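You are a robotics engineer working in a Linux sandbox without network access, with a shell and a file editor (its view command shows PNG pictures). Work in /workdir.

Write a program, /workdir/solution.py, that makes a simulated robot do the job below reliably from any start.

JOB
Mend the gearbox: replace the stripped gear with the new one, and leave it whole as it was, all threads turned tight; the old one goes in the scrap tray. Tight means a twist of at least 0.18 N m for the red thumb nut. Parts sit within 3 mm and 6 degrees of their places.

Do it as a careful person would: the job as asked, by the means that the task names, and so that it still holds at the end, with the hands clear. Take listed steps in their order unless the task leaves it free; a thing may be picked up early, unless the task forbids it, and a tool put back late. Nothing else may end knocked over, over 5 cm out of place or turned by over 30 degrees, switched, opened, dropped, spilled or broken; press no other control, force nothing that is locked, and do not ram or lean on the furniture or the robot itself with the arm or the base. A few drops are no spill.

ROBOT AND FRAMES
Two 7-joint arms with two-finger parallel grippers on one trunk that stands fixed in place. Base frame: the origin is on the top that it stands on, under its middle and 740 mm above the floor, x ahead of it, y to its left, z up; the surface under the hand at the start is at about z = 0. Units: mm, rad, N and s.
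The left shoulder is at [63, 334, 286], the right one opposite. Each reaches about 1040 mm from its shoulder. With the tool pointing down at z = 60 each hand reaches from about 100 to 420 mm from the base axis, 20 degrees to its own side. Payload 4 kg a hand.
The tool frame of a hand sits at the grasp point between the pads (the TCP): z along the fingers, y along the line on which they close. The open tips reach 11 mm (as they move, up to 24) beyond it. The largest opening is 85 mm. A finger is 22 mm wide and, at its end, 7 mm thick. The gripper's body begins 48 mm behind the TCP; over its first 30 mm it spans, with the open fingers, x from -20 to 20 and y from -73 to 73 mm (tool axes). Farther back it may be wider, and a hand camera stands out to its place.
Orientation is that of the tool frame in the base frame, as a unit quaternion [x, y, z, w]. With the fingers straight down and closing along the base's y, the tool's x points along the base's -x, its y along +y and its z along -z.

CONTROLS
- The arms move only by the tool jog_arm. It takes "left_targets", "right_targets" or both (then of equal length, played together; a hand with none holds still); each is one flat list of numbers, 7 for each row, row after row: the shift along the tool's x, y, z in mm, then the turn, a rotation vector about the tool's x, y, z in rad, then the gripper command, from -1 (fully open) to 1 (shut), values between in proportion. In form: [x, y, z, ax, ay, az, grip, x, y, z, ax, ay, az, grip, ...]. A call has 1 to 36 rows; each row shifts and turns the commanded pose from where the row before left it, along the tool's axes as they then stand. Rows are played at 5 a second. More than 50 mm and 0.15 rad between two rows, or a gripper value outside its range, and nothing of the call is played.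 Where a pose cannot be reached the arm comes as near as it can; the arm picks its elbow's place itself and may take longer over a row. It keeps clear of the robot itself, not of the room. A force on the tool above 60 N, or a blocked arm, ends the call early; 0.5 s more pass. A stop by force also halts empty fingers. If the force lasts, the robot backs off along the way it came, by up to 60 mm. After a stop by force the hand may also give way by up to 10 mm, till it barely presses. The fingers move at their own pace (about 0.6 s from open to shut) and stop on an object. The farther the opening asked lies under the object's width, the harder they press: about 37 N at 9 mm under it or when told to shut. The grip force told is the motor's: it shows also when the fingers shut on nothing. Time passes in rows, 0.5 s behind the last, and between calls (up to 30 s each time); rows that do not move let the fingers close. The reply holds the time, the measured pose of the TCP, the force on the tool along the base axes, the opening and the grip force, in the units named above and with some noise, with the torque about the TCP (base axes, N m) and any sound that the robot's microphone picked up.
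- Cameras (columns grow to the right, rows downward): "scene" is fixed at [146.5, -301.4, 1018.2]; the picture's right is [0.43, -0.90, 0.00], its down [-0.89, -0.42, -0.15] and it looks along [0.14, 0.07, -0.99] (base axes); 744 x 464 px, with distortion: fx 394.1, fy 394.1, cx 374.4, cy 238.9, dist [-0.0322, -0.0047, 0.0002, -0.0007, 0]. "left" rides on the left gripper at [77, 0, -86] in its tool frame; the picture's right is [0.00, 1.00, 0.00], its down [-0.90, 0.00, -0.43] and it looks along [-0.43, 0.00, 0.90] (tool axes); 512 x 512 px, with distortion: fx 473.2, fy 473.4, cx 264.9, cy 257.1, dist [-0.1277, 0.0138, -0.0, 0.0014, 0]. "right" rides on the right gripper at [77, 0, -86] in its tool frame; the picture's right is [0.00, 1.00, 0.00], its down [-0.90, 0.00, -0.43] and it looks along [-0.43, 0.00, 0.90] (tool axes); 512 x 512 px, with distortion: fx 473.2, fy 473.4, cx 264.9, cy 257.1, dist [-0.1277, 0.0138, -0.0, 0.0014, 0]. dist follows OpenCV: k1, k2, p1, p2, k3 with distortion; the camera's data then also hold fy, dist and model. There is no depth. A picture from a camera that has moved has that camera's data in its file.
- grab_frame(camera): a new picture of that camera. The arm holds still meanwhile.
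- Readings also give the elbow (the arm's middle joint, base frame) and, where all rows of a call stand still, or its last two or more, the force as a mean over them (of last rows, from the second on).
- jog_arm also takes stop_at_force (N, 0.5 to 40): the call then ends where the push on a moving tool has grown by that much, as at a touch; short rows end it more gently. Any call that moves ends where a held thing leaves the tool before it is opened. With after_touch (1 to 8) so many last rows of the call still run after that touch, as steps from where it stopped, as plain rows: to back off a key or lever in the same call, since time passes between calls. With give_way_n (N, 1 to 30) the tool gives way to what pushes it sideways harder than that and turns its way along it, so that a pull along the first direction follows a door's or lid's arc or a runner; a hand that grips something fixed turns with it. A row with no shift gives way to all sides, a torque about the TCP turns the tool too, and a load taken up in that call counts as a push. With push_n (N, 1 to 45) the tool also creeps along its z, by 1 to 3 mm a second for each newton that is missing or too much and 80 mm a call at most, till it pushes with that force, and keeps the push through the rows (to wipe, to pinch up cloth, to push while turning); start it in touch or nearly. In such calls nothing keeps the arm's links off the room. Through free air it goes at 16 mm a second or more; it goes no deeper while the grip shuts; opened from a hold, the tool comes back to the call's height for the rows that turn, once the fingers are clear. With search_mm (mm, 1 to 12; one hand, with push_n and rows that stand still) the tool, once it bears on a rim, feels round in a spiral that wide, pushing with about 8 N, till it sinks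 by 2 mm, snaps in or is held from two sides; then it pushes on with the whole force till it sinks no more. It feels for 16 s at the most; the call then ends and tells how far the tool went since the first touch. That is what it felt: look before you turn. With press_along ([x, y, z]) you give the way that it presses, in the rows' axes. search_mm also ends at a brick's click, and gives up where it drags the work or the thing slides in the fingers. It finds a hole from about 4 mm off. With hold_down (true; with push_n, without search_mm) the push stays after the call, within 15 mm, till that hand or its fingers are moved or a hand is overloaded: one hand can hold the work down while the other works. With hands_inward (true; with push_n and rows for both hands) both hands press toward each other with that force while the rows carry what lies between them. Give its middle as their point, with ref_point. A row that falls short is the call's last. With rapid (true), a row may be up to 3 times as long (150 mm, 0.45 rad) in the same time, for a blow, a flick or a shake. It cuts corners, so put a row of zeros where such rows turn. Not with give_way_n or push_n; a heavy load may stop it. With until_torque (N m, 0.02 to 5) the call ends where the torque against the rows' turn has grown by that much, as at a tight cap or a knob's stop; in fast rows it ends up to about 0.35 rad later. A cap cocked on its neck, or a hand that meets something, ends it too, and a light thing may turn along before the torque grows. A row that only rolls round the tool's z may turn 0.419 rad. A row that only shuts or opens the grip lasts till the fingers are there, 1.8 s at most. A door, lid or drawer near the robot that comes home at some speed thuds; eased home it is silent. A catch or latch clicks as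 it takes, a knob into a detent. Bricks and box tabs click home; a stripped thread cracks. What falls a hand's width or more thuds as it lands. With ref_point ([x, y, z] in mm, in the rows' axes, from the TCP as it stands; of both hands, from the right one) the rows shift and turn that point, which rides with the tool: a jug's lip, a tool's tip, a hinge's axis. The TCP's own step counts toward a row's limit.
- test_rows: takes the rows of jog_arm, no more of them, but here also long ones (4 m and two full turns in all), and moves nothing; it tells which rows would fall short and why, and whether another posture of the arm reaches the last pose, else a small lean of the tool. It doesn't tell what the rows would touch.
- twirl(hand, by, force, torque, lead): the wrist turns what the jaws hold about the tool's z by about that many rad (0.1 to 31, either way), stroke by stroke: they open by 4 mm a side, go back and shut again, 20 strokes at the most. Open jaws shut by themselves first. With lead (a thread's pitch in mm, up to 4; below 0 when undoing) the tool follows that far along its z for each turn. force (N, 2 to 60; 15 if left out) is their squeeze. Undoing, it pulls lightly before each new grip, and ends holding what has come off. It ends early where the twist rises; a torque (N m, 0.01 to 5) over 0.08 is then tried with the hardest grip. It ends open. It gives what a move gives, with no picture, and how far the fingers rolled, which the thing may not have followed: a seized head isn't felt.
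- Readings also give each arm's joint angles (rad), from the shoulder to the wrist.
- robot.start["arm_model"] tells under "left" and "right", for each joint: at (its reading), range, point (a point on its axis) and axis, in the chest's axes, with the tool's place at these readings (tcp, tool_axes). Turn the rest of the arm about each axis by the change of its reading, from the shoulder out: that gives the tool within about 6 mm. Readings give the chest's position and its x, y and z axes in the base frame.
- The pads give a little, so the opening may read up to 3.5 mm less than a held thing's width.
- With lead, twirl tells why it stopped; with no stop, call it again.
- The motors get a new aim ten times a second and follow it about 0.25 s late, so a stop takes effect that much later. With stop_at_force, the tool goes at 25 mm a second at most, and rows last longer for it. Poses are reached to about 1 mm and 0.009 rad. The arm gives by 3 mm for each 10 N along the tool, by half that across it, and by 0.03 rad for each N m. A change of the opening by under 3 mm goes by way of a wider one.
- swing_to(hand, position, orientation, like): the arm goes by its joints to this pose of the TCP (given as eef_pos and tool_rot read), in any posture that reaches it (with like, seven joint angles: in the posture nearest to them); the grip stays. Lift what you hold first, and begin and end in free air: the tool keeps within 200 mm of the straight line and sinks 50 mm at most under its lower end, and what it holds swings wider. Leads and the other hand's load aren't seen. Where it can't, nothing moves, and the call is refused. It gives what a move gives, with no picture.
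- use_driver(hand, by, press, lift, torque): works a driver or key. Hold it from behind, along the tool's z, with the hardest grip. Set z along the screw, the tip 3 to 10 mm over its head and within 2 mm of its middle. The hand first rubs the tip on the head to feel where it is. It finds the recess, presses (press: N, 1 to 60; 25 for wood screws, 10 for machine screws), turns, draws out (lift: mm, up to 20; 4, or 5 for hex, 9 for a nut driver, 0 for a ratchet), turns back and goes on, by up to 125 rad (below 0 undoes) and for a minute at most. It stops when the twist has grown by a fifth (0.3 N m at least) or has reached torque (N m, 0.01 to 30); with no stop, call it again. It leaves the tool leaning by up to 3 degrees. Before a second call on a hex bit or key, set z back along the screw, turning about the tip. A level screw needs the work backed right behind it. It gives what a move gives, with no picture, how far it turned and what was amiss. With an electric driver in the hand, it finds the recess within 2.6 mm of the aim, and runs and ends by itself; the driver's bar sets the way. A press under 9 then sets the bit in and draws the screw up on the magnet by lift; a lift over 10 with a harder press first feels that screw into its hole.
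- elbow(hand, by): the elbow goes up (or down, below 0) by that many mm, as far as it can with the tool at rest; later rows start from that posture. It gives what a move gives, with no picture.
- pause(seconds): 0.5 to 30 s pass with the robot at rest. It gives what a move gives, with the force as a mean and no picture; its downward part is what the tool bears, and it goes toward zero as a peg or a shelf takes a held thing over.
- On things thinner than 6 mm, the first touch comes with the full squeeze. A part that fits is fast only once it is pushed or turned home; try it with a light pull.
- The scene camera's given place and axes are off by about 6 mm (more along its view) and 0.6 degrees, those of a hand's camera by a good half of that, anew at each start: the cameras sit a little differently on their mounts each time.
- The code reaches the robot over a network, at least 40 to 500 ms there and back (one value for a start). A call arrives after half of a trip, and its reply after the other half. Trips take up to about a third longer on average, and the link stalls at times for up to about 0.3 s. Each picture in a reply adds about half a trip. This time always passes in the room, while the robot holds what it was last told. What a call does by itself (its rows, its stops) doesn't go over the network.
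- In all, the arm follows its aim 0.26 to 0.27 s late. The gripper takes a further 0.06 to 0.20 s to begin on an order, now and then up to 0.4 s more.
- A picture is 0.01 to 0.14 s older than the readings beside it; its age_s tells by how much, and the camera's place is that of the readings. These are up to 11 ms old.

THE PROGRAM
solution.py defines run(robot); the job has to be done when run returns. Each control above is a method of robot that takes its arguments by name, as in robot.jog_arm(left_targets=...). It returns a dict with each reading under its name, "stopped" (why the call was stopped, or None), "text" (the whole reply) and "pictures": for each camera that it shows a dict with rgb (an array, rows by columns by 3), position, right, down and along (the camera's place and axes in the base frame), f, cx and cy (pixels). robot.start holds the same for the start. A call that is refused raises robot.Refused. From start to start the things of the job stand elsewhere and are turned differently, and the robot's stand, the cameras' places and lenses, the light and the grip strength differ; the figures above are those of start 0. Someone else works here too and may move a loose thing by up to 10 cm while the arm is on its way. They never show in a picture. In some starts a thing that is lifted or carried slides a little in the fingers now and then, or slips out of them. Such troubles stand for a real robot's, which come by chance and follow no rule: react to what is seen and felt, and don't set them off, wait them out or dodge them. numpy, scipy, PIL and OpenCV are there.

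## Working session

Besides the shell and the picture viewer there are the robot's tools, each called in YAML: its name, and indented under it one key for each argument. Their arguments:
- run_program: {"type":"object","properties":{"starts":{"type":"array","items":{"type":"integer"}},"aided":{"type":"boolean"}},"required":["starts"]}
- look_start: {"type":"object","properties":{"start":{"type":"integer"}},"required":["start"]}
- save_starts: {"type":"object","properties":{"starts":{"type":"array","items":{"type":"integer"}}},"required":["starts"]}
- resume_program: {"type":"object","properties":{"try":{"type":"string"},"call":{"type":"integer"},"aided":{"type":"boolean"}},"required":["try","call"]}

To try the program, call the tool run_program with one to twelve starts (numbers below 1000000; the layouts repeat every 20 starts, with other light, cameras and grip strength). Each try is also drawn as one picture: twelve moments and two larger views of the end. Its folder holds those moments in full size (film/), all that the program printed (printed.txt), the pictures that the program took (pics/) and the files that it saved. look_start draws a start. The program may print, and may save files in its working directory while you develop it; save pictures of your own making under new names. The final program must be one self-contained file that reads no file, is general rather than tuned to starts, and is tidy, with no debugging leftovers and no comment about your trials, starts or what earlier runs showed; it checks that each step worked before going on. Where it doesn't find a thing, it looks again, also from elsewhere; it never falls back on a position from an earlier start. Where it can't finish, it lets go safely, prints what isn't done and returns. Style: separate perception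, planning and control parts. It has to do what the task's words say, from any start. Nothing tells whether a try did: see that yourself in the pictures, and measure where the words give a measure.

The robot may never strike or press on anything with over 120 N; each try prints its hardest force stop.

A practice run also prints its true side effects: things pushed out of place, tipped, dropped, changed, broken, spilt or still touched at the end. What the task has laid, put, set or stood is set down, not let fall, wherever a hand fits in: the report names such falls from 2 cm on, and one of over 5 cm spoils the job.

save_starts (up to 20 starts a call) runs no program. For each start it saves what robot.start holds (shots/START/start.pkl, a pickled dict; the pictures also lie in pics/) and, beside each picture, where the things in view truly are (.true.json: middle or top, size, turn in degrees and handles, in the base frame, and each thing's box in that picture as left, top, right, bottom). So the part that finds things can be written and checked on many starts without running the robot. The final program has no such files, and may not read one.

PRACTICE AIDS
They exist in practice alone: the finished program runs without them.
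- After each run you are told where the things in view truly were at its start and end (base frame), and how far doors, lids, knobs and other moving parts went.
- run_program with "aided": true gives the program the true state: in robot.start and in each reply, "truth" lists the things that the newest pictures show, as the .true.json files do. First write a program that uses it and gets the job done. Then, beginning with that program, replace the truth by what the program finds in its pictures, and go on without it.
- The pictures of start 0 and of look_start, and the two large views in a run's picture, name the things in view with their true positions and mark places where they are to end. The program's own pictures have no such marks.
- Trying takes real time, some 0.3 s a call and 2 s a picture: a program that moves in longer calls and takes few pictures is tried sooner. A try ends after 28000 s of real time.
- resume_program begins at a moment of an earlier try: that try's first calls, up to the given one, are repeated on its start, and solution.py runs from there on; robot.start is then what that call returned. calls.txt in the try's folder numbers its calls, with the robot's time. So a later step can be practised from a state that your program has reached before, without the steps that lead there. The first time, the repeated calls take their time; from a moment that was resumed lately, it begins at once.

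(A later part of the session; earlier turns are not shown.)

```bash
cd /workdir; ls -la . src dev data data/survey; wc -l src/*.py dev/*.py
```

```text
.:
total 108
drwxr-xr-x  9 agent agent  4096 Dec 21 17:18 .
drwxr-xr-x 22 root  root   4096 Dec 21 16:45 ..
drwxr-xr-x  8 agent agent  4096 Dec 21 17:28 data
drwxr-xr-x  2 agent agent  4096 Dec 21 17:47 dev
drwxr-xr-x  2 agent agent  4096 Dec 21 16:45 pics
drwxr-xr-x 36 agent agent  4096 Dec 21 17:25 runs
drwxr-xr-x 22 agent agent  4096 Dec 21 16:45 shots
-rw-r--r--  1 agent agent 72110 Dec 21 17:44 solution.py
drwxr-xr-x  2 agent agent  4096 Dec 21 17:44 src
drwxr-xr-x  3 agent agent  4096 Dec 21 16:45 start0

data:
total 32
drwxr-xr-x 8 agent agent 4096 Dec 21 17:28 .
drwxr-xr-x 9 agent agent 4096 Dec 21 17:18 ..
drwxr-xr-x 2 agent agent 4096 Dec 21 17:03 008_start17
drwxr-xr-x 2 agent agent 4096 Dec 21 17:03 008_start18
drwxr-xr-x 2 agent agent 4096 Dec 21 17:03 008_start19
drwxr-xr-x 2 agent agent 4096 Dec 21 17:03 008_start2
drwxr-xr-x 2 agent agent 4096 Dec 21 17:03 008_start8
drwxr-xr-x 2 agent agent 4096 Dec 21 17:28 survey

data/survey:
total 99924
drwxr-xr-x 2 agent agent    4096 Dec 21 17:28 .
drwxr-xr-x 8 agent agent    4096 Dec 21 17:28 ..
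-rw-r--r-- 1 agent agent 8771820 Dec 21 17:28 0.pkl
-rw-r--r-- 1 agent agent    4129 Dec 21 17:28 0.txt
-rw-r--r-- 1 agent agent 8287249 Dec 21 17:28 1.pkl
-rw-r--r-- 1 agent agent    4039 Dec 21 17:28 1.txt
-rw-r--r-- 1 agent agent 9095251 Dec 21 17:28 10.pkl
-rw-r--r-- 1 agent agent    4192 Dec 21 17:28 10.txt
-rw-r--r-- 1 agent agent 9042791 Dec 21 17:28 11.pkl
-rw-r--r-- 1 agent agent    4120 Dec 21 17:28 11.txt
-rw-r--r-- 1 agent agent 9242538 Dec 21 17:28 13.pkl
-rw-r--r-- 1 agent agent    4287 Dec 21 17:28 13.txt
-rw-r--r-- 1 agent agent 8683115 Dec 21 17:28 16.pkl
-rw-r--r-- 1 agent agent    4055 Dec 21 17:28 16.txt
-rw-r--r-- 1 agent agent 6864345 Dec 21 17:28 4.pkl
-rw-r--r-- 1 agent agent    3665 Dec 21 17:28 4.txt
-rw-r--r-- 1 agent agent 8200672 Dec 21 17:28 5.pkl
-rw-r--r-- 1 agent agent    4026 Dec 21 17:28 5.txt
-rw-r--r-- 1 agent agent 8959056 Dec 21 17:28 6.pkl
-rw-r--r-- 1 agent agent    4099 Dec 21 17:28 6.txt
-rw-r--r-- 1 agent agent 8999487 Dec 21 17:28 7.pkl
-rw-r--r-- 1 agent agent    4104 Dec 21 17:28 7.txt
-rw-r--r-- 1 agent agent 6642608 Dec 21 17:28 8.pkl
-rw-r--r-- 1 agent agent    3672 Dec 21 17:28 8.txt
-rw-r--r-- 1 agent agent 9424266 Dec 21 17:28 9.pkl
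-rw-r--r-- 1 agent agent    4211 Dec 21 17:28 9.txt

dev:
total 6816
drwxr-xr-x 2 agent agent    4096 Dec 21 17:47 .
drwxr-xr-x 9 agent agent    4096 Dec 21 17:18 ..
-rw-r--r-- 1 agent agent     164 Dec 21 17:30 S.py
-rw-r--r-- 1 agent agent  412484 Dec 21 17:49 a.png
-rw-r--r-- 1 agent agent 2985172 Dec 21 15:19 all0.png
-rw-r--r-- 1 agent agent 3055381 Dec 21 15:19 all1.png
-rw-r--r-- 1 agent agent  431696 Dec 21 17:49 b.png
-rw-r--r-- 1 agent agent     127 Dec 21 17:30 build.py
-rw-r--r-- 1 agent agent    4010 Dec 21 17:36 cal.pkl
-rw-r--r-- 1 agent agent     992 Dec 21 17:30 colours.py
-rw-r--r-- 1 agent agent    3637 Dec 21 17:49 f1.txt
-rw-r--r-- 1 agent agent    3608 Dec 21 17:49 f2.txt
-rw-r--r-- 1 agent agent    5395 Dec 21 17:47 fake.py
-rwxr-xr-x 1 agent agent     191 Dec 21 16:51 keep.sh
-rw-r--r-- 1 agent agent    2506 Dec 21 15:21 lib0.py
-rw-r--r-- 1 agent agent    3600 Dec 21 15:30 lib1.py
-rw-r--r-- 1 agent agent    1405 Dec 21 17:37 load.py
-rw-r--r-- 1 agent agent    3089 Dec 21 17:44 logging_wrap.py
-rw-r--r-- 1 agent agent    2778 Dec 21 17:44 oracle.py
-rw-r--r-- 1 agent agent     502 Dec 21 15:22 sheet.py
-rw-r--r-- 1 agent agent    3275 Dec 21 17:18 survey_exp.py
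-rw-r--r-- 1 agent agent     633 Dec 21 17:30 t1.py
-rw-r--r-- 1 agent agent    1193 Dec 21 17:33 t2.py
-rw-r--r-- 1 agent agent     899 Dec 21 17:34 t3.py
-rw-r--r-- 1 agent agent     632 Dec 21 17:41 t4.py

src:
total 88
drwxr-xr-x 2 agent agent  4096 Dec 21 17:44 .
drwxr-xr-x 9 agent agent  4096 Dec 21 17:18 ..
-rw-r--r-- 1 agent agent  9149 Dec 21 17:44 00_model.py
-rw-r--r-- 1 agent agent  6482 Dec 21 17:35 10_views.py
-rw-r--r-- 1 agent agent  5001 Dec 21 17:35 11_fit.py
-rw-r--r-- 1 agent agent  6179 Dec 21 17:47 12_survey.py
-rw-r--r-- 1 agent agent 13805 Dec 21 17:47 20_planning.py
-rw-r--r-- 1 agent agent  7545 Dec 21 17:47 30_control.py
-rw-r--r-- 1 agent agent 19143 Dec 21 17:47 40_job.py
  225 src/00_model.py
  134 src/10_views.py
   86 src/11_fit.py
  120 src/12_survey.py
  262 src/20_planning.py
  153 src/30_control.py
  382 src/40_job.py
    3 dev/S.py
    3 dev/build.py
   18 dev/colours.py
   73 dev/fake.py
   45 dev/lib0.py
   66 dev/lib1.py
   24 dev/load.py
   48 dev/logging_wrap.py
   43 dev/oracle.py
   10 dev/sheet.py
   52 dev/survey_exp.py
   12 dev/t1.py
   19 dev/t2.py
   19 dev/t3.py
   11 dev/t4.py
 1808 total
```

```bash
cd /workdir; cat src/00_model.py src/10_views.py src/11_fit.py
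```

```text
"""Mends the gearbox: takes it apart, scraps the stripped gear, and builds it up with the new one.

The file has five parts: models of the things, perception, planning, control, and the job itself.
Units are mm, rad and N. A *stance* is a pose of a hand as (x, y, z, heading, lean): the heading is
the direction of the tool's x (the camera's side), the lean a turn about the line the fingers close on.
A part's pose is a 4 x 4 matrix whose origin is the middle of its underside and whose z is its axis.
"""
from dataclasses import dataclass
from functools import cached_property
from itertools import combinations, islice, permutations

import cv2
import numpy as np
from scipy.ndimage import distance_transform_edt, map_coordinates
from scipy.optimize import least_squares
from scipy.spatial.transform import Rotation

TURN = 2 * np.pi
UP = np.array([0.0, 0.0, 1.0])


class Stuck(Exception):
    """The job cannot go on."""


# ======================================================================================================
# Geometry and models
# ======================================================================================================

def wrap(angle, period=TURN):
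    return (angle + period / 2) % period - period / 2


def direction(angle):
    return np.stack([np.cos(angle), np.sin(angle)], axis=-1)


def bearing(vector):
    return np.arctan2(vector[1], vector[0])


def rigid(position=(0, 0, 0), rotvec=(0, 0, 0)):
    pose = np.eye(4)
    pose[:3, :3] = Rotation.from_rotvec(rotvec).as_matrix()
    pose[:3, 3] = position
    return pose


def upright(x, y, z=0.0, yaw=0.0):
    return rigid((x, y, z), (0, 0, yaw))


def yaw_of(pose):
    return bearing(pose[:2, 0])


def carried(pose, points):
    """The points, given in the pose's own axes, in the axes that the pose is given in."""
    return np.asarray(points, float) @ pose[:3, :3].T + pose[:3, 3]


def tool_frame(stance):
    x, y, z, heading, lean = stance
    c, s, cl, sl = np.cos(heading), np.sin(heading), np.cos(lean), np.sin(lean)
    return np.array([[c * cl, s, c * sl, x], [s * cl, -c, s * sl, y], [sl, 0, -cl, z], [0, 0, 0, 1]])


def stance_with(point_in_tool, point, heading, lean):
    """The stance that brings a point that rides with the tool to a point of the room."""
    offset = carried(tool_frame((0, 0, 0, heading, lean)), point_in_tool)
    return np.array([*(np.asarray(point) - offset), heading, lean])


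def at_height(stance, z):
    return np.array([*stance[:2], z, *stance[3:]])


def raised(stance, by):
    return at_height(stance, stance[2] + by)


def between(start, end, shift, turn):
    """Stances on the straight way to end, start left out, at most shift and turn apart."""
    way = np.asarray(end) - start
    count = int(np.ceil(max(np.linalg.norm(way[:3]) / shift, np.linalg.norm(way[3:]) / turn, 1e-6)))
    return [start + way * (i + 1) / count for i in range(count)]


OPEN = 85.0
HAND_CAMERA = np.array([77.0, 0.0, -86.0])


def finger_reach(opening):
    """How far the fingertips reach beyond the TCP; they swing on links of 56.7 mm."""
    return np.sqrt(56.7 ** 2 - (opening / 2 - 5.5) ** 2) - 32


def finger_bodies(opening, margin):
    """The two fingers as the corners of convex bodies in the tool frame."""
    tip = finger_reach(opening) + margin
    sections = [(0, 7), (8, 8), (20, 15), (45, 22), (60, 34)]
    return [np.array([(x * (11 + margin), side * (opening / 2 + y), tip - back)
                      for back, thick in sections for x in (-1, 1) for y in (-margin, thick + margin)])
            for side in (-1, 1)]


def hand_spheres(opening):
    """The hand and wrist as spheres (x, y, z, radius) in the tool frame."""
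    tip, inner = finger_reach(opening), opening / 2
    spheres = [(0, y, -66, 18) for y in (-20, 0, 20)] + [(0, 0, z, 44) for z in range(-120, -330, -40)]
    spheres += [(-42, 0, -103, 22), (82, 0, -99, 21), (55, 0, -115, 12), (62, -28, -150, 20), (62, 28, -150, 20)]
    for side in (-1, 1):
        for back in range(2, 43, 5):
            for across in (2, 5 if back < 8 else 12):
                spheres += [(x, side * (inner + across), tip - back, 2) for x in (-9, -3, 3, 9)]
        for x in (-7, 7):
            spheres += [(x, side * (inner + 20), tip - 50, 10), (x, side * (inner / 2 + 39), tip - 70, 12),
                        (x, side * 57, -72, 15)]
    return np.array(spheres, float)


@dataclass
class Solid:
    """An upright prism whose plan is a rectangle (half its sides given) grown by a radius."""
    pose: np.ndarray
    top: float
    radius: float = 0.0
    half: tuple = (0.0, 0.0)
    bottom: float = 0.0

    def flat_distance(self, points):
        local = np.abs((points[..., :2] - self.pose[:2, 3]) @ self.pose[:2, :2]) - self.half
        return np.linalg.norm(np.maximum(local, 0), axis=-1) + np.minimum(local.max(axis=-1), 0) - self.radius

    def distance(self, points):
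        z = points[..., 2] - self.pose[2, 3]
        beside, over = self.flat_distance(points), np.maximum(z - self.top, self.bottom - z)
        return np.hypot(np.maximum(beside, 0), np.maximum(over, 0)) + np.minimum(np.maximum(beside, over), 0)


@dataclass(frozen=True)
class Kind:
    name: str
    colour: str
    tiers: tuple            # stacked cylinders (radius, bottom, top)
    grip_width: float
    grip_height: float      # of the fingertips over the underside
    teeth: int = 0          # of the wheel
    pinion: bool = False    # a pinion stands on the wheel, and the fingers take that

    @property
    def radius(self):
        return max(tier[0] for tier in self.tiers)

    @property
    def height(self):
        return self.tiers[-1][2]

    def solids(self, pose):
        if pose[2, 2] < 0.95:
            middle = carried(pose, (0, 0, self.height / 2))
            reach = np.hypot(self.radius, self.height / 2)
            return [Solid(upright(*middle[:2]), middle[2] + reach, reach)]
        solids = [Solid(pose, top, radius, bottom=bottom) for radius, bottom, top in self.tiers]
        if self is COVER:
            solids.append(Solid(pose @ upright(-KNOB, 0), PLATE[2], half=(PLATE[0] / 2, PLATE[1] / 2)))
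        return solids

    def spheres(self):
        """The part's outside as small spheres (x, y, z, radius) in its own frame."""
        ways = direction(np.arange(10) * TURN / 10)
        spheres = [(*(radius - 2) * way, z, 2) for radius, bottom, top in self.tiers
                   for z in (bottom + 2, top - 2) for way in ways]
        if self is COVER:
            spheres += [(x - KNOB, y, 2.5, 2.5) for x in np.linspace(-1, 1, 15) * PLATE[0] / 2
                        for y in np.linspace(-1, 1, 7) * PLATE[1] / 2]
        return np.array(spheres + [(0, 0, 2, 2)])


NUT = Kind("thumb nut", "red", ((8, 0, 4), (13, 4, 18)), 25.5, 5.0)
COVER = Kind("cover", "black", ((11, 5, 29),), 22.0, 12.0)
LONG_SLEEVE = Kind("long sleeve", "steel", ((7.5, 0, 25),), 15.0, 10.0)
SHORT_SLEEVE = Kind("short sleeve", "brass", ((7.5, 0, 14),), 15.0, 3.0)
ORANGE_GEAR = Kind("orange gear", "orange", ((28, 0, 9), (12, 9, 23), (8, 23, 42)), 16.0, 26.0, 26)
GREEN_GEAR = Kind("green gear", "green", ((26, 0, 9), (14, 9, 20)), 27.5, 11.5, 24, True)
NEW_GEAR = Kind("new gear", "white", ((28, 0, 9), (14, 9, 20)), 27.5, 11.5, 26, True)
OLD_GEAR = Kind("stripped gear", "tan", ((28, 0, 9), (14, 9, 20)), 27.5, 11.5, 26, True)
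PINION_TEETH = 12
PLATE, KNOB = (212.0, 92.0, 5.0), -13.0     # the cover's sheet, and how far from its middle the knob stands
TRAY = (130.0, 110.0, 35.0)
TRAY_FLOOR = 4.0

# The gearbox's frame lies on the table under the cover's middle; its x points to the single stud.
STUDS = np.array([(-92.0, -32.0), (-92.0, 32.0), (92.0, 0.0)])
STUD_TOP, NUT_SEAT, PITCH = 79.0, 72.0, 1.0
NUT_TOPS = np.column_stack([STUDS, np.full(3, NUT_SEAT + NUT.height)])
MOTOR, SHAFTS, SHAFT_TOP = -69.0, (-30.6, 5.8, 44.2), 74.0
SEATS = {COVER: (KNOB, 0, 67), LONG_SLEEVE: (SHAFTS[0], 0, 41), SHORT_SLEEVE: (SHAFTS[1], 0, 52),
         ORANGE_GEAR: (SHAFTS[2], 0, 43), GREEN_GEAR: (SHAFTS[1], 0, 32),
         OLD_GEAR: (SHAFTS[0], 0, 21), NEW_GEAR: (SHAFTS[0], 0, 21)}


def housing_solids(box):
    """What stays of the gearbox when all its loose parts are off."""
    solids = [Solid(box, 21, half=(105, 56)), Solid(box @ upright(-40, 61), 23, half=(38, 12)),
              Solid(box @ upright(MOTOR, 0), 32, 14)]
    solids += [Solid(box @ upright(x, 0), 10, half=(14, 82)) for x in (-92, 88)]
    solids += [Solid(box @ upright(x, 0), SHAFT_TOP, 4) for x in SHAFTS]
    for stud in STUDS:
        solids += [Solid(box @ upright(*stud), 67, 7.5), Solid(box @ upright(*stud), STUD_TOP, 3)]
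    return solids


def tray_solids(tray):
    long, wide = TRAY[0] / 2, TRAY[1] / 2
    return [Solid(tray @ upright(side * x, side * y), TRAY[2], 4, half) for side in (-1, 1)
            for x, y, half in ((long - 4, 0, (0, wide - 4)), (0, wide - 4, (long - 4, 0)))]


@dataclass(eq=False)
class Part:
    kind: Kind
    seat: np.ndarray = None     # its place in the gearbox, as a pose in the room
    pose: np.ndarray = None     # where it was last known to be
    place: str = "seat"         # or "hand", "table", "tray"

# ======================================================================================================
# Perception
# ======================================================================================================

class Camera:
    """What is learnt about a camera: how it really sits on its mount, and its colour cast."""

    TABLE_TINT = np.array([-0.20, 0.0, 0.17])

    def __init__(self):
        self.mount = np.eye(4)
        self.calibrated = False
        self.casts = []

    def balanced(self, rgb):
        """The picture as floats, with the cast taken out that the blue table shows."""
        coarse = np.log(cv2.blur(rgb, (5, 5))[::4, ::4] + 1.0)
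        tint = coarse - coarse[..., 1:2]
        table = (np.abs(tint - self.TABLE_TINT).max(axis=2) < 0.12) & (coarse[..., 1] > np.log(40))
        if table.mean() > 0.2:
            self.casts.append(np.median(tint[table], axis=0) - self.TABLE_TINT)
        cast = np.median(self.casts, axis=0) if self.casts else np.zeros(3)
        return (rgb * np.exp(-cast)).astype(np.float32)


class View:
    """A picture with the place that it was taken from."""

    def __init__(self, picture, camera, tool=None, opening=None):
        self.camera, self.tool, self.opening = camera, tool, opening
        self.image = camera.balanced(picture["rgb"])
        axes = np.column_stack([picture["right"], picture["down"], picture["along"]])
        self.given = rigid(picture["position"], Rotation.from_matrix(axes).as_rotvec())
        self.matrix = np.array([[picture["f"], 0, picture["cx"]], [0, picture["fy"], picture["cy"]], [0, 0, 1]])
        self.distortion = np.array(picture["dist"], float)
        self.size = np.array(self.image.shape[1::-1])
        self._masks = {}

    @property
    def pose(self):
        return self.given @ self.camera.mount

    @property
    def eye(self):
        return self.pose[:3, 3]

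    @cached_property
    def slopes(self):
        """How the logarithm of each colour changes from column to column, and from row to row."""
        levels = np.log(cv2.GaussianBlur(self.image, (0, 0), 0.8) + 20)
        return cv2.Sobel(levels, -1, 1, 0, scale=1 / 8), cv2.Sobel(levels, -1, 0, 1, scale=1 / 8)

    def project(self, points, pose=None):
        """The pixels of points; those well out of view come out far outside the picture."""
        pose = self.pose if pose is None else pose
        local = (np.asarray(points, float) - pose[:3, 3]) @ pose[:3, :3]
        depth = np.maximum(local[..., 2], 1.0)
        x, y = local[..., 0] / depth, local[..., 1] / depth
        k1, k2, p1, p2, k3 = self.distortion
        r2 = x * x + y * y
        near = np.minimum(r2, 1.6)
        radial = 1 + near * (k1 + near * (k2 + near * k3))
        pixels = np.stack([x * radial + 2 * p1 * x * y + p2 * (r2 + 2 * x * x),
                           y * radial + 2 * p2 * x * y + p1 * (r2 + 2 * y * y)], axis=-1)
        pixels = pixels * self.matrix.diagonal()[:2] + self.matrix[:2, 2]
        return np.where(((local[..., 2] > 1) & (r2 < 4))[..., None], pixels, -1e4)

    def on_plane(self, pixels, z):
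        """The points at height z that the pixels show."""
        pixels = np.asarray(pixels, float)
        flat = cv2.undistortPoints(pixels.reshape(-1, 1, 2), self.matrix, self.distortion)[:, 0]
        rays = np.column_stack([flat, np.ones(len(flat))]) @ self.pose[:3, :3].T
        points = self.eye + rays * ((z - self.eye[2]) / np.minimum(rays[:, 2], -1e-3))[:, None]
        return points.reshape(*pixels.shape[:-1], 3)

    def scale_at(self, point):
        """Pixels to the mm."""
        return self.matrix[0, 0] / max((np.asarray(point) - self.eye) @ self.pose[:3, 2], 1.0)

    def inside(self, pixels, border=0):
        return np.all((pixels >= border) & (pixels <= self.size - 1 - border), axis=-1)

    def at(self, mask, points):
        """A mask's values at points of the room; False out of view."""
        pixels = self.project(points)
        inside = self.inside(pixels)
        columns, rows = np.moveaxis(np.where(inside[..., None], pixels, 0).round().astype(int), -1, 0)
        return inside & mask[rows, columns].astype(bool)

    def drawn(self, *bodies):
        """The mask of convex bodies, each given by points."""
        mask = np.zeros(self.image.shape[:2], np.uint8)
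        for points in bodies:
            pixels = self.project(points)
            pixels = pixels[pixels[:, 0] > -1e4]
            if len(pixels) > 2:
                cv2.fillConvexPoly(mask, cv2.convexHull((pixels * 16).round().astype(np.int32)), 1, shift=4)
        return mask.astype(bool)

    def mask(self, name):
        """The pixels of a colour that the fingers don't cover; or those that they do."""
        if name not in self._masks:
            if name != "fingers":
                self._masks[name] = colour_mask(self.image, name) & ~self.mask("fingers")
            else:
                bodies = [] if self.tool is None else finger_bodies(self.opening, 0.3 if self.camera.calibrated else 4)
                self._masks[name] = self.drawn(*(carried(self.tool, body) for body in bodies))
        return self._masks[name]

    def blobs(self, colour, least=12):
        """The patches of a colour, each as the pixels of its outline."""
        mask = cv2.morphologyEx(self.mask(colour).astype(np.uint8), cv2.MORPH_CLOSE, np.ones((3, 3), np.uint8))
        outlines, _ = cv2.findContours(mask, cv2.RETR_EXTERNAL, cv2.CHAIN_APPROX_NONE)
        return [outline[:, 0].astype(np.float32) for outline in outlines if cv2.contourArea(outline) >= least]


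def colour_mask(image, colour):
    smooth = cv2.GaussianBlur(image, (0, 0), 1.5 if colour == "table" else 0.8)
    red, green, blue = np.moveaxis(np.log(smooth + 4), 2, 0)
    warmth, level = red - blue, smooth.max(axis=2)
    if colour == "table":
        return (warmth < -0.16) & (warmth > -0.62) & (np.abs(green - (red + blue) / 2 - 0.015) < 0.06) & (level > 38)
    if colour == "red":
        return (red - green > 0.5) & (green - blue < 0.25) & (level > 40)
    if colour == "orange":
        return (red - green > 0.35) & (green - blue > 0.3) & (level > 45)
    if colour == "yellow":
        return (red - green > 0.1) & (red - green < 0.55) & (green - blue > 0.65) & (level > 40)
    if colour == "green":
        return (green - red > 0.25) & (green - blue > 0.1) & (level > 30)
    if colour == "white":
        return (warmth > -0.08) & (warmth < 0.4) & (level > 70)
    raise ValueError(colour)


class Outline:
    """Edges of a part in its own frame, as short arcs: points and outward normals, each arcs x 5 x 3.
    Arcs with the same ring number belong to one edge, which blur may show a little wider or narrower."""

    def __init__(self, points, normals, rings):
        self.points, self.normals, self.rings = points, normals, rings

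    @classmethod
    def circle(cls, radius, z, arcs=12, middle=(0, 0)):
        angles = (np.arange(arcs)[:, None] + np.linspace(0.1, 0.9, 5)) * TURN / arcs
        normals = np.dstack([direction(angles), np.zeros_like(angles)])
        return cls(radius * normals + [*middle, z], normals, np.zeros(arcs, int))

    def __add__(self, other):
        return Outline(np.vstack([self.points, other.points]), np.vstack([self.normals, other.normals]),
                       np.append(self.rings, other.rings + self.rings.max(initial=-1) + 1))

    def __getitem__(self, chosen):
        return Outline(self.points[chosen], self.normals[chosen], self.rings[chosen])

    def shown(self, view, pose):
        """The arcs that are in the picture and not behind the fingers."""
        points = carried(pose, self.points)
        return self[(view.inside(view.project(points), 4) & ~view.at(view.mask("fingers"), points)).all(axis=1)]

    def pixels(self, view, pose):
        """Where the points show, their normals in the picture, and the pixels to the mm along those."""
        points, normals = carried(pose, self.points), self.normals @ pose[:3, :3].T
        pixels = view.project(points)
        along = view.project(points + 0.1 * np.cross(pose[:3, 2], normals)) - pixels
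        across = np.stack([-along[..., 1], along[..., 0]], axis=-1)
        across /= np.linalg.norm(across, axis=-1, keepdims=True) + 1e-9
        scale = 10 * np.sum((view.project(points + 0.1 * normals) - pixels) * across, axis=-1)
        return pixels, across * np.sign(scale)[..., None], np.abs(scale)


def edge_contrast(view, pixels, normals):
    """How strongly the colour steps across each arc, for any number of sets of arcs."""
    flat = pixels.reshape(-1, *pixels.shape[-3:]).reshape(-1, pixels.shape[-3] * 5, 2).astype(np.float32)
    slopes = [cv2.remap(slope, flat[..., 0], flat[..., 1], cv2.INTER_LINEAR).reshape(*pixels.shape[:-1], 3)
              for slope in view.slopes]
    return np.linalg.norm((slopes[0] * normals[..., :1] + slopes[1] * normals[..., 1:]).mean(axis=-2), axis=-1)


def search_outline(view, outline, pose, reach, axes=None):
    """The pose, shifted by up to reach along two axes, at which the outline lies best on edges."""
    axes = pose[:3, :2].T if axes is None else np.asarray(axes)
    pixels, normals, _ = outline.pixels(view, pose)
    step = max(0.4, 1 / view.scale_at(pose[:3, 3]))
    span = np.arange(-reach, reach + step / 2, step)
    shifts = np.stack(np.meshgrid(span, span), axis=-1).reshape(-1, 2)
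    shifts = shifts[np.linalg.norm(shifts, axis=1) <= reach] @ axes
    points = carried(pose, outline.points)
    scores = np.concatenate([
        np.tanh(edge_contrast(view, view.project(points + some[:, None, None]), normals) / 0.15).mean(axis=1)
        for some in np.array_split(shifts, len(shifts) // 1000 + 1)])
    return rigid(shifts[np.argmax(scores)]) @ pose


def fit_outline(view, outline, pose_of, spreads, faint=0.02):
    """Fits pose_of(parameters), each expected within its spread of 0, to the edges in the view.
    Gives the parameters and the share of the arcs that then lie on an edge."""
    parameters, widenings = np.zeros(len(spreads)), np.zeros(outline.rings.max(initial=0) + 1)
    if len(outline.rings) < 4:
        return parameters, 0.0
    for window in (3.0, 2.0, 1.5):
        pixels, normals, scale = outline.pixels(view, pose_of(parameters))
        offsets = np.linspace(-window, window, 25)[:, None] + widenings[outline.rings] * scale.mean(axis=1)
        contrast = edge_contrast(view, pixels + offsets[..., None, None] * normals, normals)
        peaks = (contrast[1:-1] > contrast[:-2]) & (contrast[1:-1] >= contrast[2:]) & (contrast[1:-1] > faint)
        appeal = peaks * contrast[1:-1] * np.hanning(31)[4:-4, None]
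        best, found = np.argmax(appeal, axis=0) + 1, peaks.any(axis=0)
        seen = offsets[best, np.arange(len(best))]

        def errors(values):
            moved = view.project(carried(pose_of(values[:len(spreads)]), outline.points)) - pixels
            misses = np.sum(moved * normals, axis=-1).mean(axis=1) - seen
            misses += values[len(spreads):][outline.rings] * scale.mean(axis=1)
            return np.concatenate([misses * found, 0.3 * values[:len(spreads)] / spreads, 4 * values[len(spreads):]])

        fit = least_squares(errors, [*parameters, *widenings], loss="cauchy", f_scale=0.6, max_nfev=15,
                            x_scale=[*spreads, *np.full(len(widenings), 0.2)])
        parameters, widenings = fit.x[:len(spreads)], fit.x[len(spreads):]
    return parameters, np.mean(found & (np.abs(fit.fun[:len(found)]) < 0.8))
```

```bash
cd /workdir; cat src/12_survey.py
```

```text
def pose_through(model, seen):
    """The upright pose that brings the model's points nearest to the seen ones."""
    model, seen = (np.asarray(points)[:, 0] + 1j * np.asarray(points)[:, 1] for points in (model, seen))
    yaw = np.angle(np.vdot(model - model.mean(), seen - seen.mean()))
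    origin = seen.mean() - model.mean() * np.exp(1j * yaw)
    return upright(origin.real, origin.imag, 0, yaw)


def footprints(view, colour, z, least=12):
    """The patches of a colour, laid on the plane at height z: middle, sides and yaw of the box round each."""
    for outline in view.blobs(colour, least):
        if view.inside(outline, 2).all():
            middle, sides, degrees = cv2.minAreaRect(view.on_plane(outline, z)[:, :2].astype(np.float32))
            turn = TURN / 4 * (sides[1] > sides[0])
            yield np.array(middle), sorted(sides, reverse=True), np.radians(degrees) + turn


def find_gearbox(views):
    """The gearbox's rough pose, from red patches that stand as its three nuts do; or None."""
    spots = np.array([middle for view in views for middle, sides, _ in footprints(view, "red", NUT_TOPS[0, 2] - 4)
                      if sides[1] > 17 and sides[0] < 48]).reshape(-1, 2)
    best, most = None, 0
    span = np.linalg.norm(STUDS[2] - STUDS[0])
    for first, second in permutations(spots, 2):
        if abs(np.linalg.norm(first - second) - span) > 14:
            continue
        pose = pose_through(STUDS[[0, 2]], [first, second])
        near = np.linalg.norm(carried(pose, NUT_TOPS)[:, None, :2] - spots, axis=2) < 15
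        if near.any(axis=1).all() and near.sum() > most:
            studs, found = np.nonzero(near)
            best, most = pose_through(STUDS[studs], spots[found]), near.sum()
    return best


def find_tray(views):
    """The tray's pose, from the pictures that show all of its rim; or None."""
    found = [(middle, yaw, view.scale_at((*middle, 0))) for view in views
             for middle, sides, yaw in footprints(view, "yellow", TRAY[2], 300)
             if abs(sides[0] - TRAY[0]) < 16 and abs(sides[1] - TRAY[1]) < 16]
    if not found:
        return None
    middle, yaw, _ = max(found, key=lambda sighting: sighting[2])
    return upright(*middle, 0, yaw)


def nut_middle(view, top, reach):
    """The pixel of the middle of a nut's brass insert, within reach (mm) of where top shows; or None."""
    insert = Outline.circle(3.2, 0) + Outline.circle(4.75, 0)
    if len(Outline.circle(10, 0).shown(view, rigid(top)).rings) < 12:
        return None
    start = search_outline(view, insert, rigid(top), reach)
    shift, share = fit_outline(view, insert, lambda p: start @ rigid((*p, 0)), (2, 2))
    middle = start @ rigid((*shift, 0))
    is_red = view.at(view.mask("red"), carried(middle, Outline.circle(8.5, 0).points)).mean() > 0.8
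    return view.project(middle[:3, 3]) if share > 0.6 and is_red else None


def calibrate(camera, views, box):
    """Finds how the camera sits on its mount, and the gearbox's exact pose, from views of the nuts.
    Gives that pose and the middling error in pixels, which is infinite if too few nuts were seen."""
    for reach in (14, 2):
        tops = carried(box, NUT_TOPS)
        sightings = [(view, i, nut_middle(view, tops[i], reach)) for view in views for i in range(3)]
        sightings = [sighting for sighting in sightings if sighting[2] is not None]
        if len(sightings) < 10 or len({i for _, i, _ in sightings}) < 3:
            return box, np.inf

        def errors(p):
            mount, tops = rigid(p[:3], p[3:6] / 500), carried(upright(*p[6:9], p[9] / 100), NUT_TOPS)
            misses = [view.project(tops[i], view.given @ mount) - pixel for view, i, pixel in sightings]
            return np.concatenate([*misses, p[:6] / 10, p[8:9] / 3])

        fit = least_squares(errors, [*np.zeros(6), *box[:3, 3], yaw_of(box) * 100], loss="soft_l1", f_scale=0.5)
        camera.mount, box = rigid(fit.x[:3], fit.x[3:6] / 500), upright(*fit.x[6:9], fit.x[9] / 100)
    camera.calibrated = True
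    return box, np.median(np.abs(fit.fun[:2 * len(sightings)]))


class TableMap:
    """How high things may stand: whatever a picture shows bare table behind is empty, and so is all above it."""

    CELL, TOP = 8.0, 288.0
    CORNER, SHAPE = np.array([-280.0, -1120.0]), (145, 280)

    def __init__(self):
        self.cells = self.CORNER + self.CELL * np.moveaxis(np.indices(self.SHAPE), 0, -1)
        self.height = np.full(self.SHAPE, self.TOP)
        self._known = {}

    def carve(self, view):
        doubt = 5 if view.camera.calibrated else 13
        bare = cv2.erode(view.mask("table").astype(np.uint8), cv2.getStructuringElement(cv2.MORPH_ELLIPSE, (doubt, doubt)))
        for z in np.arange(0, self.TOP, 2 * self.CELL):
            open_question = self.height > z
            cells = self.cells[open_question]
            empty = view.at(bare, np.column_stack([cells, np.full(len(cells), z)]))
            if empty.any():
                self.height[open_question] = np.where(empty, z, self.height[open_question])
                self._known = {}

    def leave_out(self, solid, margin):
        """Forgets a thing that is modelled by itself."""
        self.height[solid.flat_distance(self.cells) < margin] = 0
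        self._known = {}

    def room_around(self, points, height):
        """How far points of the table are from the nearest thing that may be higher than this."""
        if height not in self._known:
            self._known[height] = distance_transform_edt(np.pad(self.height <= height, 1))[1:-1, 1:-1]
        index = (points[..., :2] - self.CORNER) / self.CELL
        return (map_coordinates(self._known[height], np.moveaxis(index, -1, 0), order=1) - 0.5) * self.CELL

    def distance(self, points):
        """How far points of the room are from the nearest thing."""
        if "space" not in self._known:
            self._known["space"] = distance_transform_edt(np.arange(0, self.TOP + 120, self.CELL) >= self.height[..., None])
        index = (points - [*self.CORNER, 0]) / self.CELL
        return (map_coordinates(self._known["space"], np.moveaxis(index, -1, 0), order=1, mode="nearest") - 0.5) * self.CELL
```

```bash
cd /workdir; cat src/20_planning.py
```

```text
# ======================================================================================================
# Planning
# ======================================================================================================

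LEANS = (0.0, 0.12, -0.12, 0.24, -0.24, 0.35, -0.35)
MOST_ROLL = 2.6         # of the hand from the middle of its wrist's range
TRAVEL_FLOOR = 48.0     # loose things that stand where they are not expected are lower than this
HIGH = 340.0            # a hand at this height is over everything on the table


class Arm:
    """What an arm can reach, judged by the distance from its shoulder to its wrist."""

    def __init__(self, model, chest):
        points = np.array(model["point"]) + chest
        upper, fore = np.linalg.norm(points[3] - points[1]), np.linalg.norm(points[5] - points[3])
        self.shoulder = np.array([*points[0, :2], points[1, 2]])
        self.tool = np.linalg.norm(points[5] - chest - model["tcp"])
        self.nearest, self.farthest = sorted(np.sqrt(upper ** 2 + fore ** 2 + 2 * upper * fore * np.cos(model["range"][3])))
        self.roll_sign = -np.sign(np.array(model["axis"][6]) @ np.array(model["tool_axes"][2]))

    def azimuth(self, point):
        return bearing(np.asarray(point[:2]) - self.shoulder[:2])

    def unwound(self, point, heading, joints=None):
        """The heading, give or take whole turns, that the wrist has with these joint angles, or else
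        the one nearest to the middle of its range."""
        middle = self.azimuth(point) + (0 if joints is None else self.roll_sign * joints[6])
        return middle + wrap(heading - middle)

    def polar(self, azimuth, radius, z, roll=0.0, lean=0.0):
        return np.array([*(self.shoulder[:2] + radius * direction(azimuth)), z, azimuth + roll, lean])

    def as_polar(self, stance):
        azimuth = self.azimuth(stance)
        return np.array([azimuth, np.linalg.norm(stance[:2] - self.shoulder[:2]), stance[2], stance[3] - azimuth, stance[4]])

    def wrist(self, stance):
        return carried(tool_frame(stance), (0, 0, -self.tool))

    def margin(self, stance):
        """How far the wrist is from the limits of its reach; below 0 beyond them."""
        offset = self.wrist(stance) - self.shoulder
        distance = np.linalg.norm(offset)
        return min(distance - self.nearest, self.farthest - distance, np.linalg.norm(offset[:2]) - 130)

    def swivel(self, stance, elbow):
        """By how much the elbow is turned aside from its highest place."""
        along = self.wrist(stance) - self.shoulder
        aside = np.cross(UP, along)
        return np.arctan2((elbow - self.shoulder) @ aside, (elbow - self.shoulder) @ np.cross(along, aside) / np.linalg.norm(along))


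class Bench:
    """The table and all that is known to stand on it."""

    FAR = 40.0      # clearances are not told apart beyond this

    def __init__(self, arms):
        self.map = TableMap()
        self.box = self.tray = None
        self.parts, self.strays = [], []
        self.pillars = [Solid(upright(*foot), HIGH, 56) for foot in [(0, 0)] + [arm.shoulder[:2] for arm in arms]]

    def solids(self, without=None):
        solids = self.pillars + self.strays
        solids += [] if self.box is None else housing_solids(self.box)
        solids += [] if self.tray is None else tray_solids(self.tray)
        for part in self.parts:
            if part is not without and part.place != "hand" and part.pose is not None:
                solids += part.kind.solids(part.pose)
        return solids

    def clearance(self, frames, spheres, without=None, floor=-np.inf):
        """For each frame, how near spheres that ride with it come to anything."""
        frames = np.asarray(frames)
        points = np.einsum("fij,sj->fsi", frames[:, :3, :3], spheres[:, :3]) + frames[:, None, :3, 3]
        radii = np.broadcast_to(spheres[:, 3], points.shape[:2])
        gaps = np.minimum(self.map.distance(points), points[..., 2] - floor) - radii
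        for solid in self.solids(without):
            reach = radii + self.FAR
            near = points[..., 2] - reach < solid.pose[2, 3] + solid.top
            near &= np.abs(points[..., :2] - solid.pose[:2, 3]).max(axis=-1) < reach + solid.radius + np.hypot(*solid.half)
            gaps[near] = np.minimum(gaps[near], solid.distance(points[near]) - radii[near])
        return np.minimum(gaps.min(axis=1), self.FAR)

    def room_around(self, points, without=None):
        """How far points of the table are from the nearest thing."""
        solids = self.solids(without) + ([] if self.tray is None else [Solid(self.tray, 0, 20, (45, 35))])
        return np.min([self.map.room_around(points, 0)] + [solid.flat_distance(points) for solid in solids], axis=0)


@dataclass
class Option:
    """A stance to work at, how far the hand must be able to rise from it, and what speaks against it."""
    stance: np.ndarray
    rise: float
    cost: float = 0.0

    @property
    def hover(self):
        return raised(self.stance, self.rise)


def rated(bench, arm, options, opening, without=None, least=1.0):
    """The options that the arm reaches and that leave the hand room, the best first."""
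    options = [option for option in options if abs(arm.as_polar(option.stance)[3]) <= MOST_ROLL
               and min(arm.margin(option.stance), arm.margin(raised(option.hover, 20))) > 6]
    if not options:
        return []
    gaps = bench.clearance([tool_frame(option.stance) for option in options], hand_spheres(opening), without)
    for option, gap in zip(options, gaps):
        cramped = max(0.0, 25 - min(arm.margin(option.stance), arm.margin(option.hover)))
        option.cost += (12 / (max(gap, 0) + 2) + 6 * abs(option.stance[4]) + cramped / 20
                        + 0.15 * arm.as_polar(option.stance)[3] ** 2)
    return sorted((option for option, gap in zip(options, gaps) if gap >= least), key=lambda option: option.cost)


def jaw_gap(kind):
    """The opening with which the fingers come down round a part."""
    return kind.grip_width + 12


def grip_stance(kind, pose, heading, lean):
    """The stance that holds an upright part by the ends of the fingers."""
    tips = kind.grip_height + 11 * abs(np.sin(lean))
    pad = min(kind.height - tips, 14) / 2
    return stance_with((0, 0, finger_reach(kind.grip_width) - pad), carried(pose, (0, 0, tips + pad)), heading, lean)


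def rise_from(kind, pose):
    """How far a part is lifted from where it stands before it travels."""
    return (STUD_TOP + 14 if pose[2, 3] > 15 else TRAVEL_FLOOR + 14) - pose[2, 3] + (8 if kind in (NUT, COVER) else 0)


def grip_headings(kind, pose):
    """The pads lie on two teeth each of a pinion, and along the cover's short or long sides."""
    if kind.pinion:
        return yaw_of(pose) + (np.arange(PINION_TEETH) + 0.5) * TURN / PINION_TEETH
    if kind is COVER:
        return yaw_of(pose) + np.array([1, 3]) * TURN / 4
    return yaw_of(pose) + np.arange(16) * TURN / 16


def grips(bench, arm, part, pose, leans=LEANS):
    """The ways to hold the part when it stands at this pose."""
    kind = part.kind
    options = [Option(grip_stance(kind, pose, arm.unwound(pose[:3, 3], heading), lean), rise_from(kind, pose))
               for lean in leans for heading in grip_headings(kind, pose)]
    return rated(bench, arm, options, jaw_gap(kind), part)


def stance_holding(arm, held, pose):
    """The stance that brings a part, whose pose in the tool frame is held, to an upright pose."""
    lean = np.arctan2(held[0, 2], -held[2, 2])
    heading = yaw_of(pose) - yaw_of(tool_frame((0, 0, 0, 0, lean)) @ held)
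    return stance_with(held[:3, 3], pose[:3, 3], arm.unwound(pose[:3, 3], heading), lean)


def placings(bench, arm, part, held, pose, symmetry):
    """The ways to put the held part at a pose, or at one of so many that are turned evenly from it."""
    poses = [pose @ upright(0, 0, 0, i * TURN / symmetry) for i in range(symmetry)]
    options = [Option(stance_holding(arm, held, turned), rise_from(part.kind, pose)) for turned in poses]
    return rated(bench, arm, options, jaw_gap(part.kind), part)


def free_spots(bench, arm, part, need):
    """Points of the table with so much room round the part, those that are handy for the arm first."""
    spots = bench.map.cells[::3, ::3].reshape(-1, 2)
    room = bench.room_around(spots, part) - (PLATE[1] / 2 if part.kind is COVER else part.kind.radius)
    radius = np.linalg.norm(spots - arm.shoulder[:2], axis=1)
    cost = (np.linalg.norm(spots - bench.box[:2, 3], axis=1) + 3 * np.maximum(0, 65 - room)
            + 2 * np.maximum(0, 150 - bench.map.room_around(spots, 100)) + 2 * np.maximum(0, np.abs(radius - 460) - 130)
            + 3 * np.maximum(0, arm.shoulder[0] + 110 - spots[:, 0]))
    return [spots[i] for i in np.argsort(cost) if room[i] > need and radius[i] < arm.farthest]


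def parkings(bench, arm, part, held, accept=None):
    """Ways to set the held part down on free table, at one spot after another."""
    rim = carried(held, part.kind.spheres()[:, :3])
    for need in (45, 22):
        for spot in free_spots(bench, arm, part, need)[:200]:
            options = placings(bench, arm, part, held, upright(*spot), 12)
            if options and part.kind is COVER:
                room = bench.room_around(np.array([carried(tool_frame(option.stance), rim) for option in options]), part)
                options = [option for option, gaps in zip(options, room) if gaps.min() > need]
            if options and (accept is None or accept(upright(*spot))):
                yield options[0]


def sweep(arm, *stances):
    """Close stances on the way that swings the arm round its shoulder from each stance to the next."""
    way = []
    for start, end in zip(stances, stances[1:]):
        first, last = arm.as_polar(start), arm.as_polar(end)
        length = np.hypot(np.linalg.norm((last - first)[1:3]), (last[0] - first[0]) * max(first[1], last[1]))
        count = int(max(length / 40, (abs(end[3] - start[3]) + abs(end[4] - start[4])) / 0.13)) + 1
        way += [arm.polar(*(first + (last - first) * (i + 1) / count)) for i in range(count)]
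    return way


def routes(bench, arm, start, goal, spheres):
    """Ways from start to goal that pass over everything, the lowest first: up, across, and down."""
    for detours in (False, True):
        for z in np.arange(min(start[2], goal[2]), max(start[2], goal[2], HIGH) + 25, 25):
            first, last = at_height(start, max(start[2], z)), at_height(goal, max(goal[2], z))
            if min(arm.margin(first), arm.margin(last)) < 0 and z > min(start[2], goal[2]):
                continue
            for stops in _stops(arm, first, last) if detours else [[]]:
                way = sweep(arm, first, *stops, last)
                if min(arm.margin(stance) for stance in way) > min(2, arm.margin(start)):
                    gaps = bench.clearance([tool_frame(stance) for stance in [first] + way], spheres, floor=TRAVEL_FLOOR)
                    ends = bench.clearance([tool_frame(at_height(stance, max(z, HIGH - 60))) for stance in (first, last)], spheres)
                    if gaps.min() > np.clip(ends.min() - 2, 2, 11):
                        yield [first] + way + [goal]
                        break


def _stops(arm, first, last):
    """Stops on the way at which the hand does all its turning."""
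    ends = np.array([arm.as_polar(first), arm.as_polar(last)])
    for share in (0.5, 0.0, 1.0):
        azimuth = ends[0, 0] + share * (ends[1, 0] - ends[0, 0])
        for radius in (450, 340, 560):
            yield [arm.polar(azimuth, radius, ends[:, 2].max(), *end[3:]) for end in ends]


def viewpoints(bench, arm, target, distance, rolls, leans=(0.0, 0.2, -0.2, 0.35, -0.35)):
    """For each roll, a stance from which the camera looks down at the target, if the arm has one."""
    sight = HAND_CAMERA + distance * np.array([-0.33, 0, 0.944])
    stances = []
    for roll in rolls:
        options = [Option(stance_with(sight, target, arm.azimuth(target) + roll, lean), 0) for lean in leans]
        stances += [option.stance for option in rated(bench, arm, options, OPEN, least=15)[:1]]
    return stances


def resting_stances(bench, arm, busy):
    """Stances high over table that has been seen, the farthest from the busy points first."""
    stances = np.array([arm.polar(azimuth, radius, HIGH) for azimuth in np.arange(-2.0, 2.01, 0.1)
                        for radius in (300, 360, 420, 480, 540)])
    away = np.linalg.norm(stances[:, None, :2] - np.asarray(busy)[:, :2], axis=2).min(axis=1)
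    outward = stances[:, 1] * np.sign(arm.shoulder[1]) > abs(arm.shoulder[1]) - 100
    return [stances[i] for i in np.argsort(-away) if outward[i] and bench.map.room_around(stances[i:i + 1], 200)[0] > 130]


def turning_range(bench, arm, part, stance_at):
    """The widest span of headings through which the hand can turn a nut; stance_at gives the stance for one."""
    headings = arm.azimuth(part.seat[:3, 3]) + np.linspace(-2.2, 2.2, 23)
    stances = [stance_at(heading) for heading in headings]
    free = bench.clearance([tool_frame(stance) for stance in stances], hand_spheres(jaw_gap(NUT)), part) > 2
    free &= [min(arm.margin(stance), arm.margin(raised(stance, 50))) > 6 for stance in stances]
    runs = [(first, last) for first, last in combinations(range(len(headings)), 2) if free[first:last + 1].all()]
    return headings[list(max(runs, key=lambda run: run[1] - run[0]))] if runs else headings[[11, 11]]


def meshing_yaw(box, driver_yaw, teeth):
    """The yaw at which a wheel meshes with the pinion that lies before it along the gearbox.
    A gear's yaw is that of a tooth of its pinion and of a gap in its wheel."""
    return yaw_of(box) - PINION_TEETH * wrap(driver_yaw - yaw_of(box), TURN / PINION_TEETH) / teeth
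```

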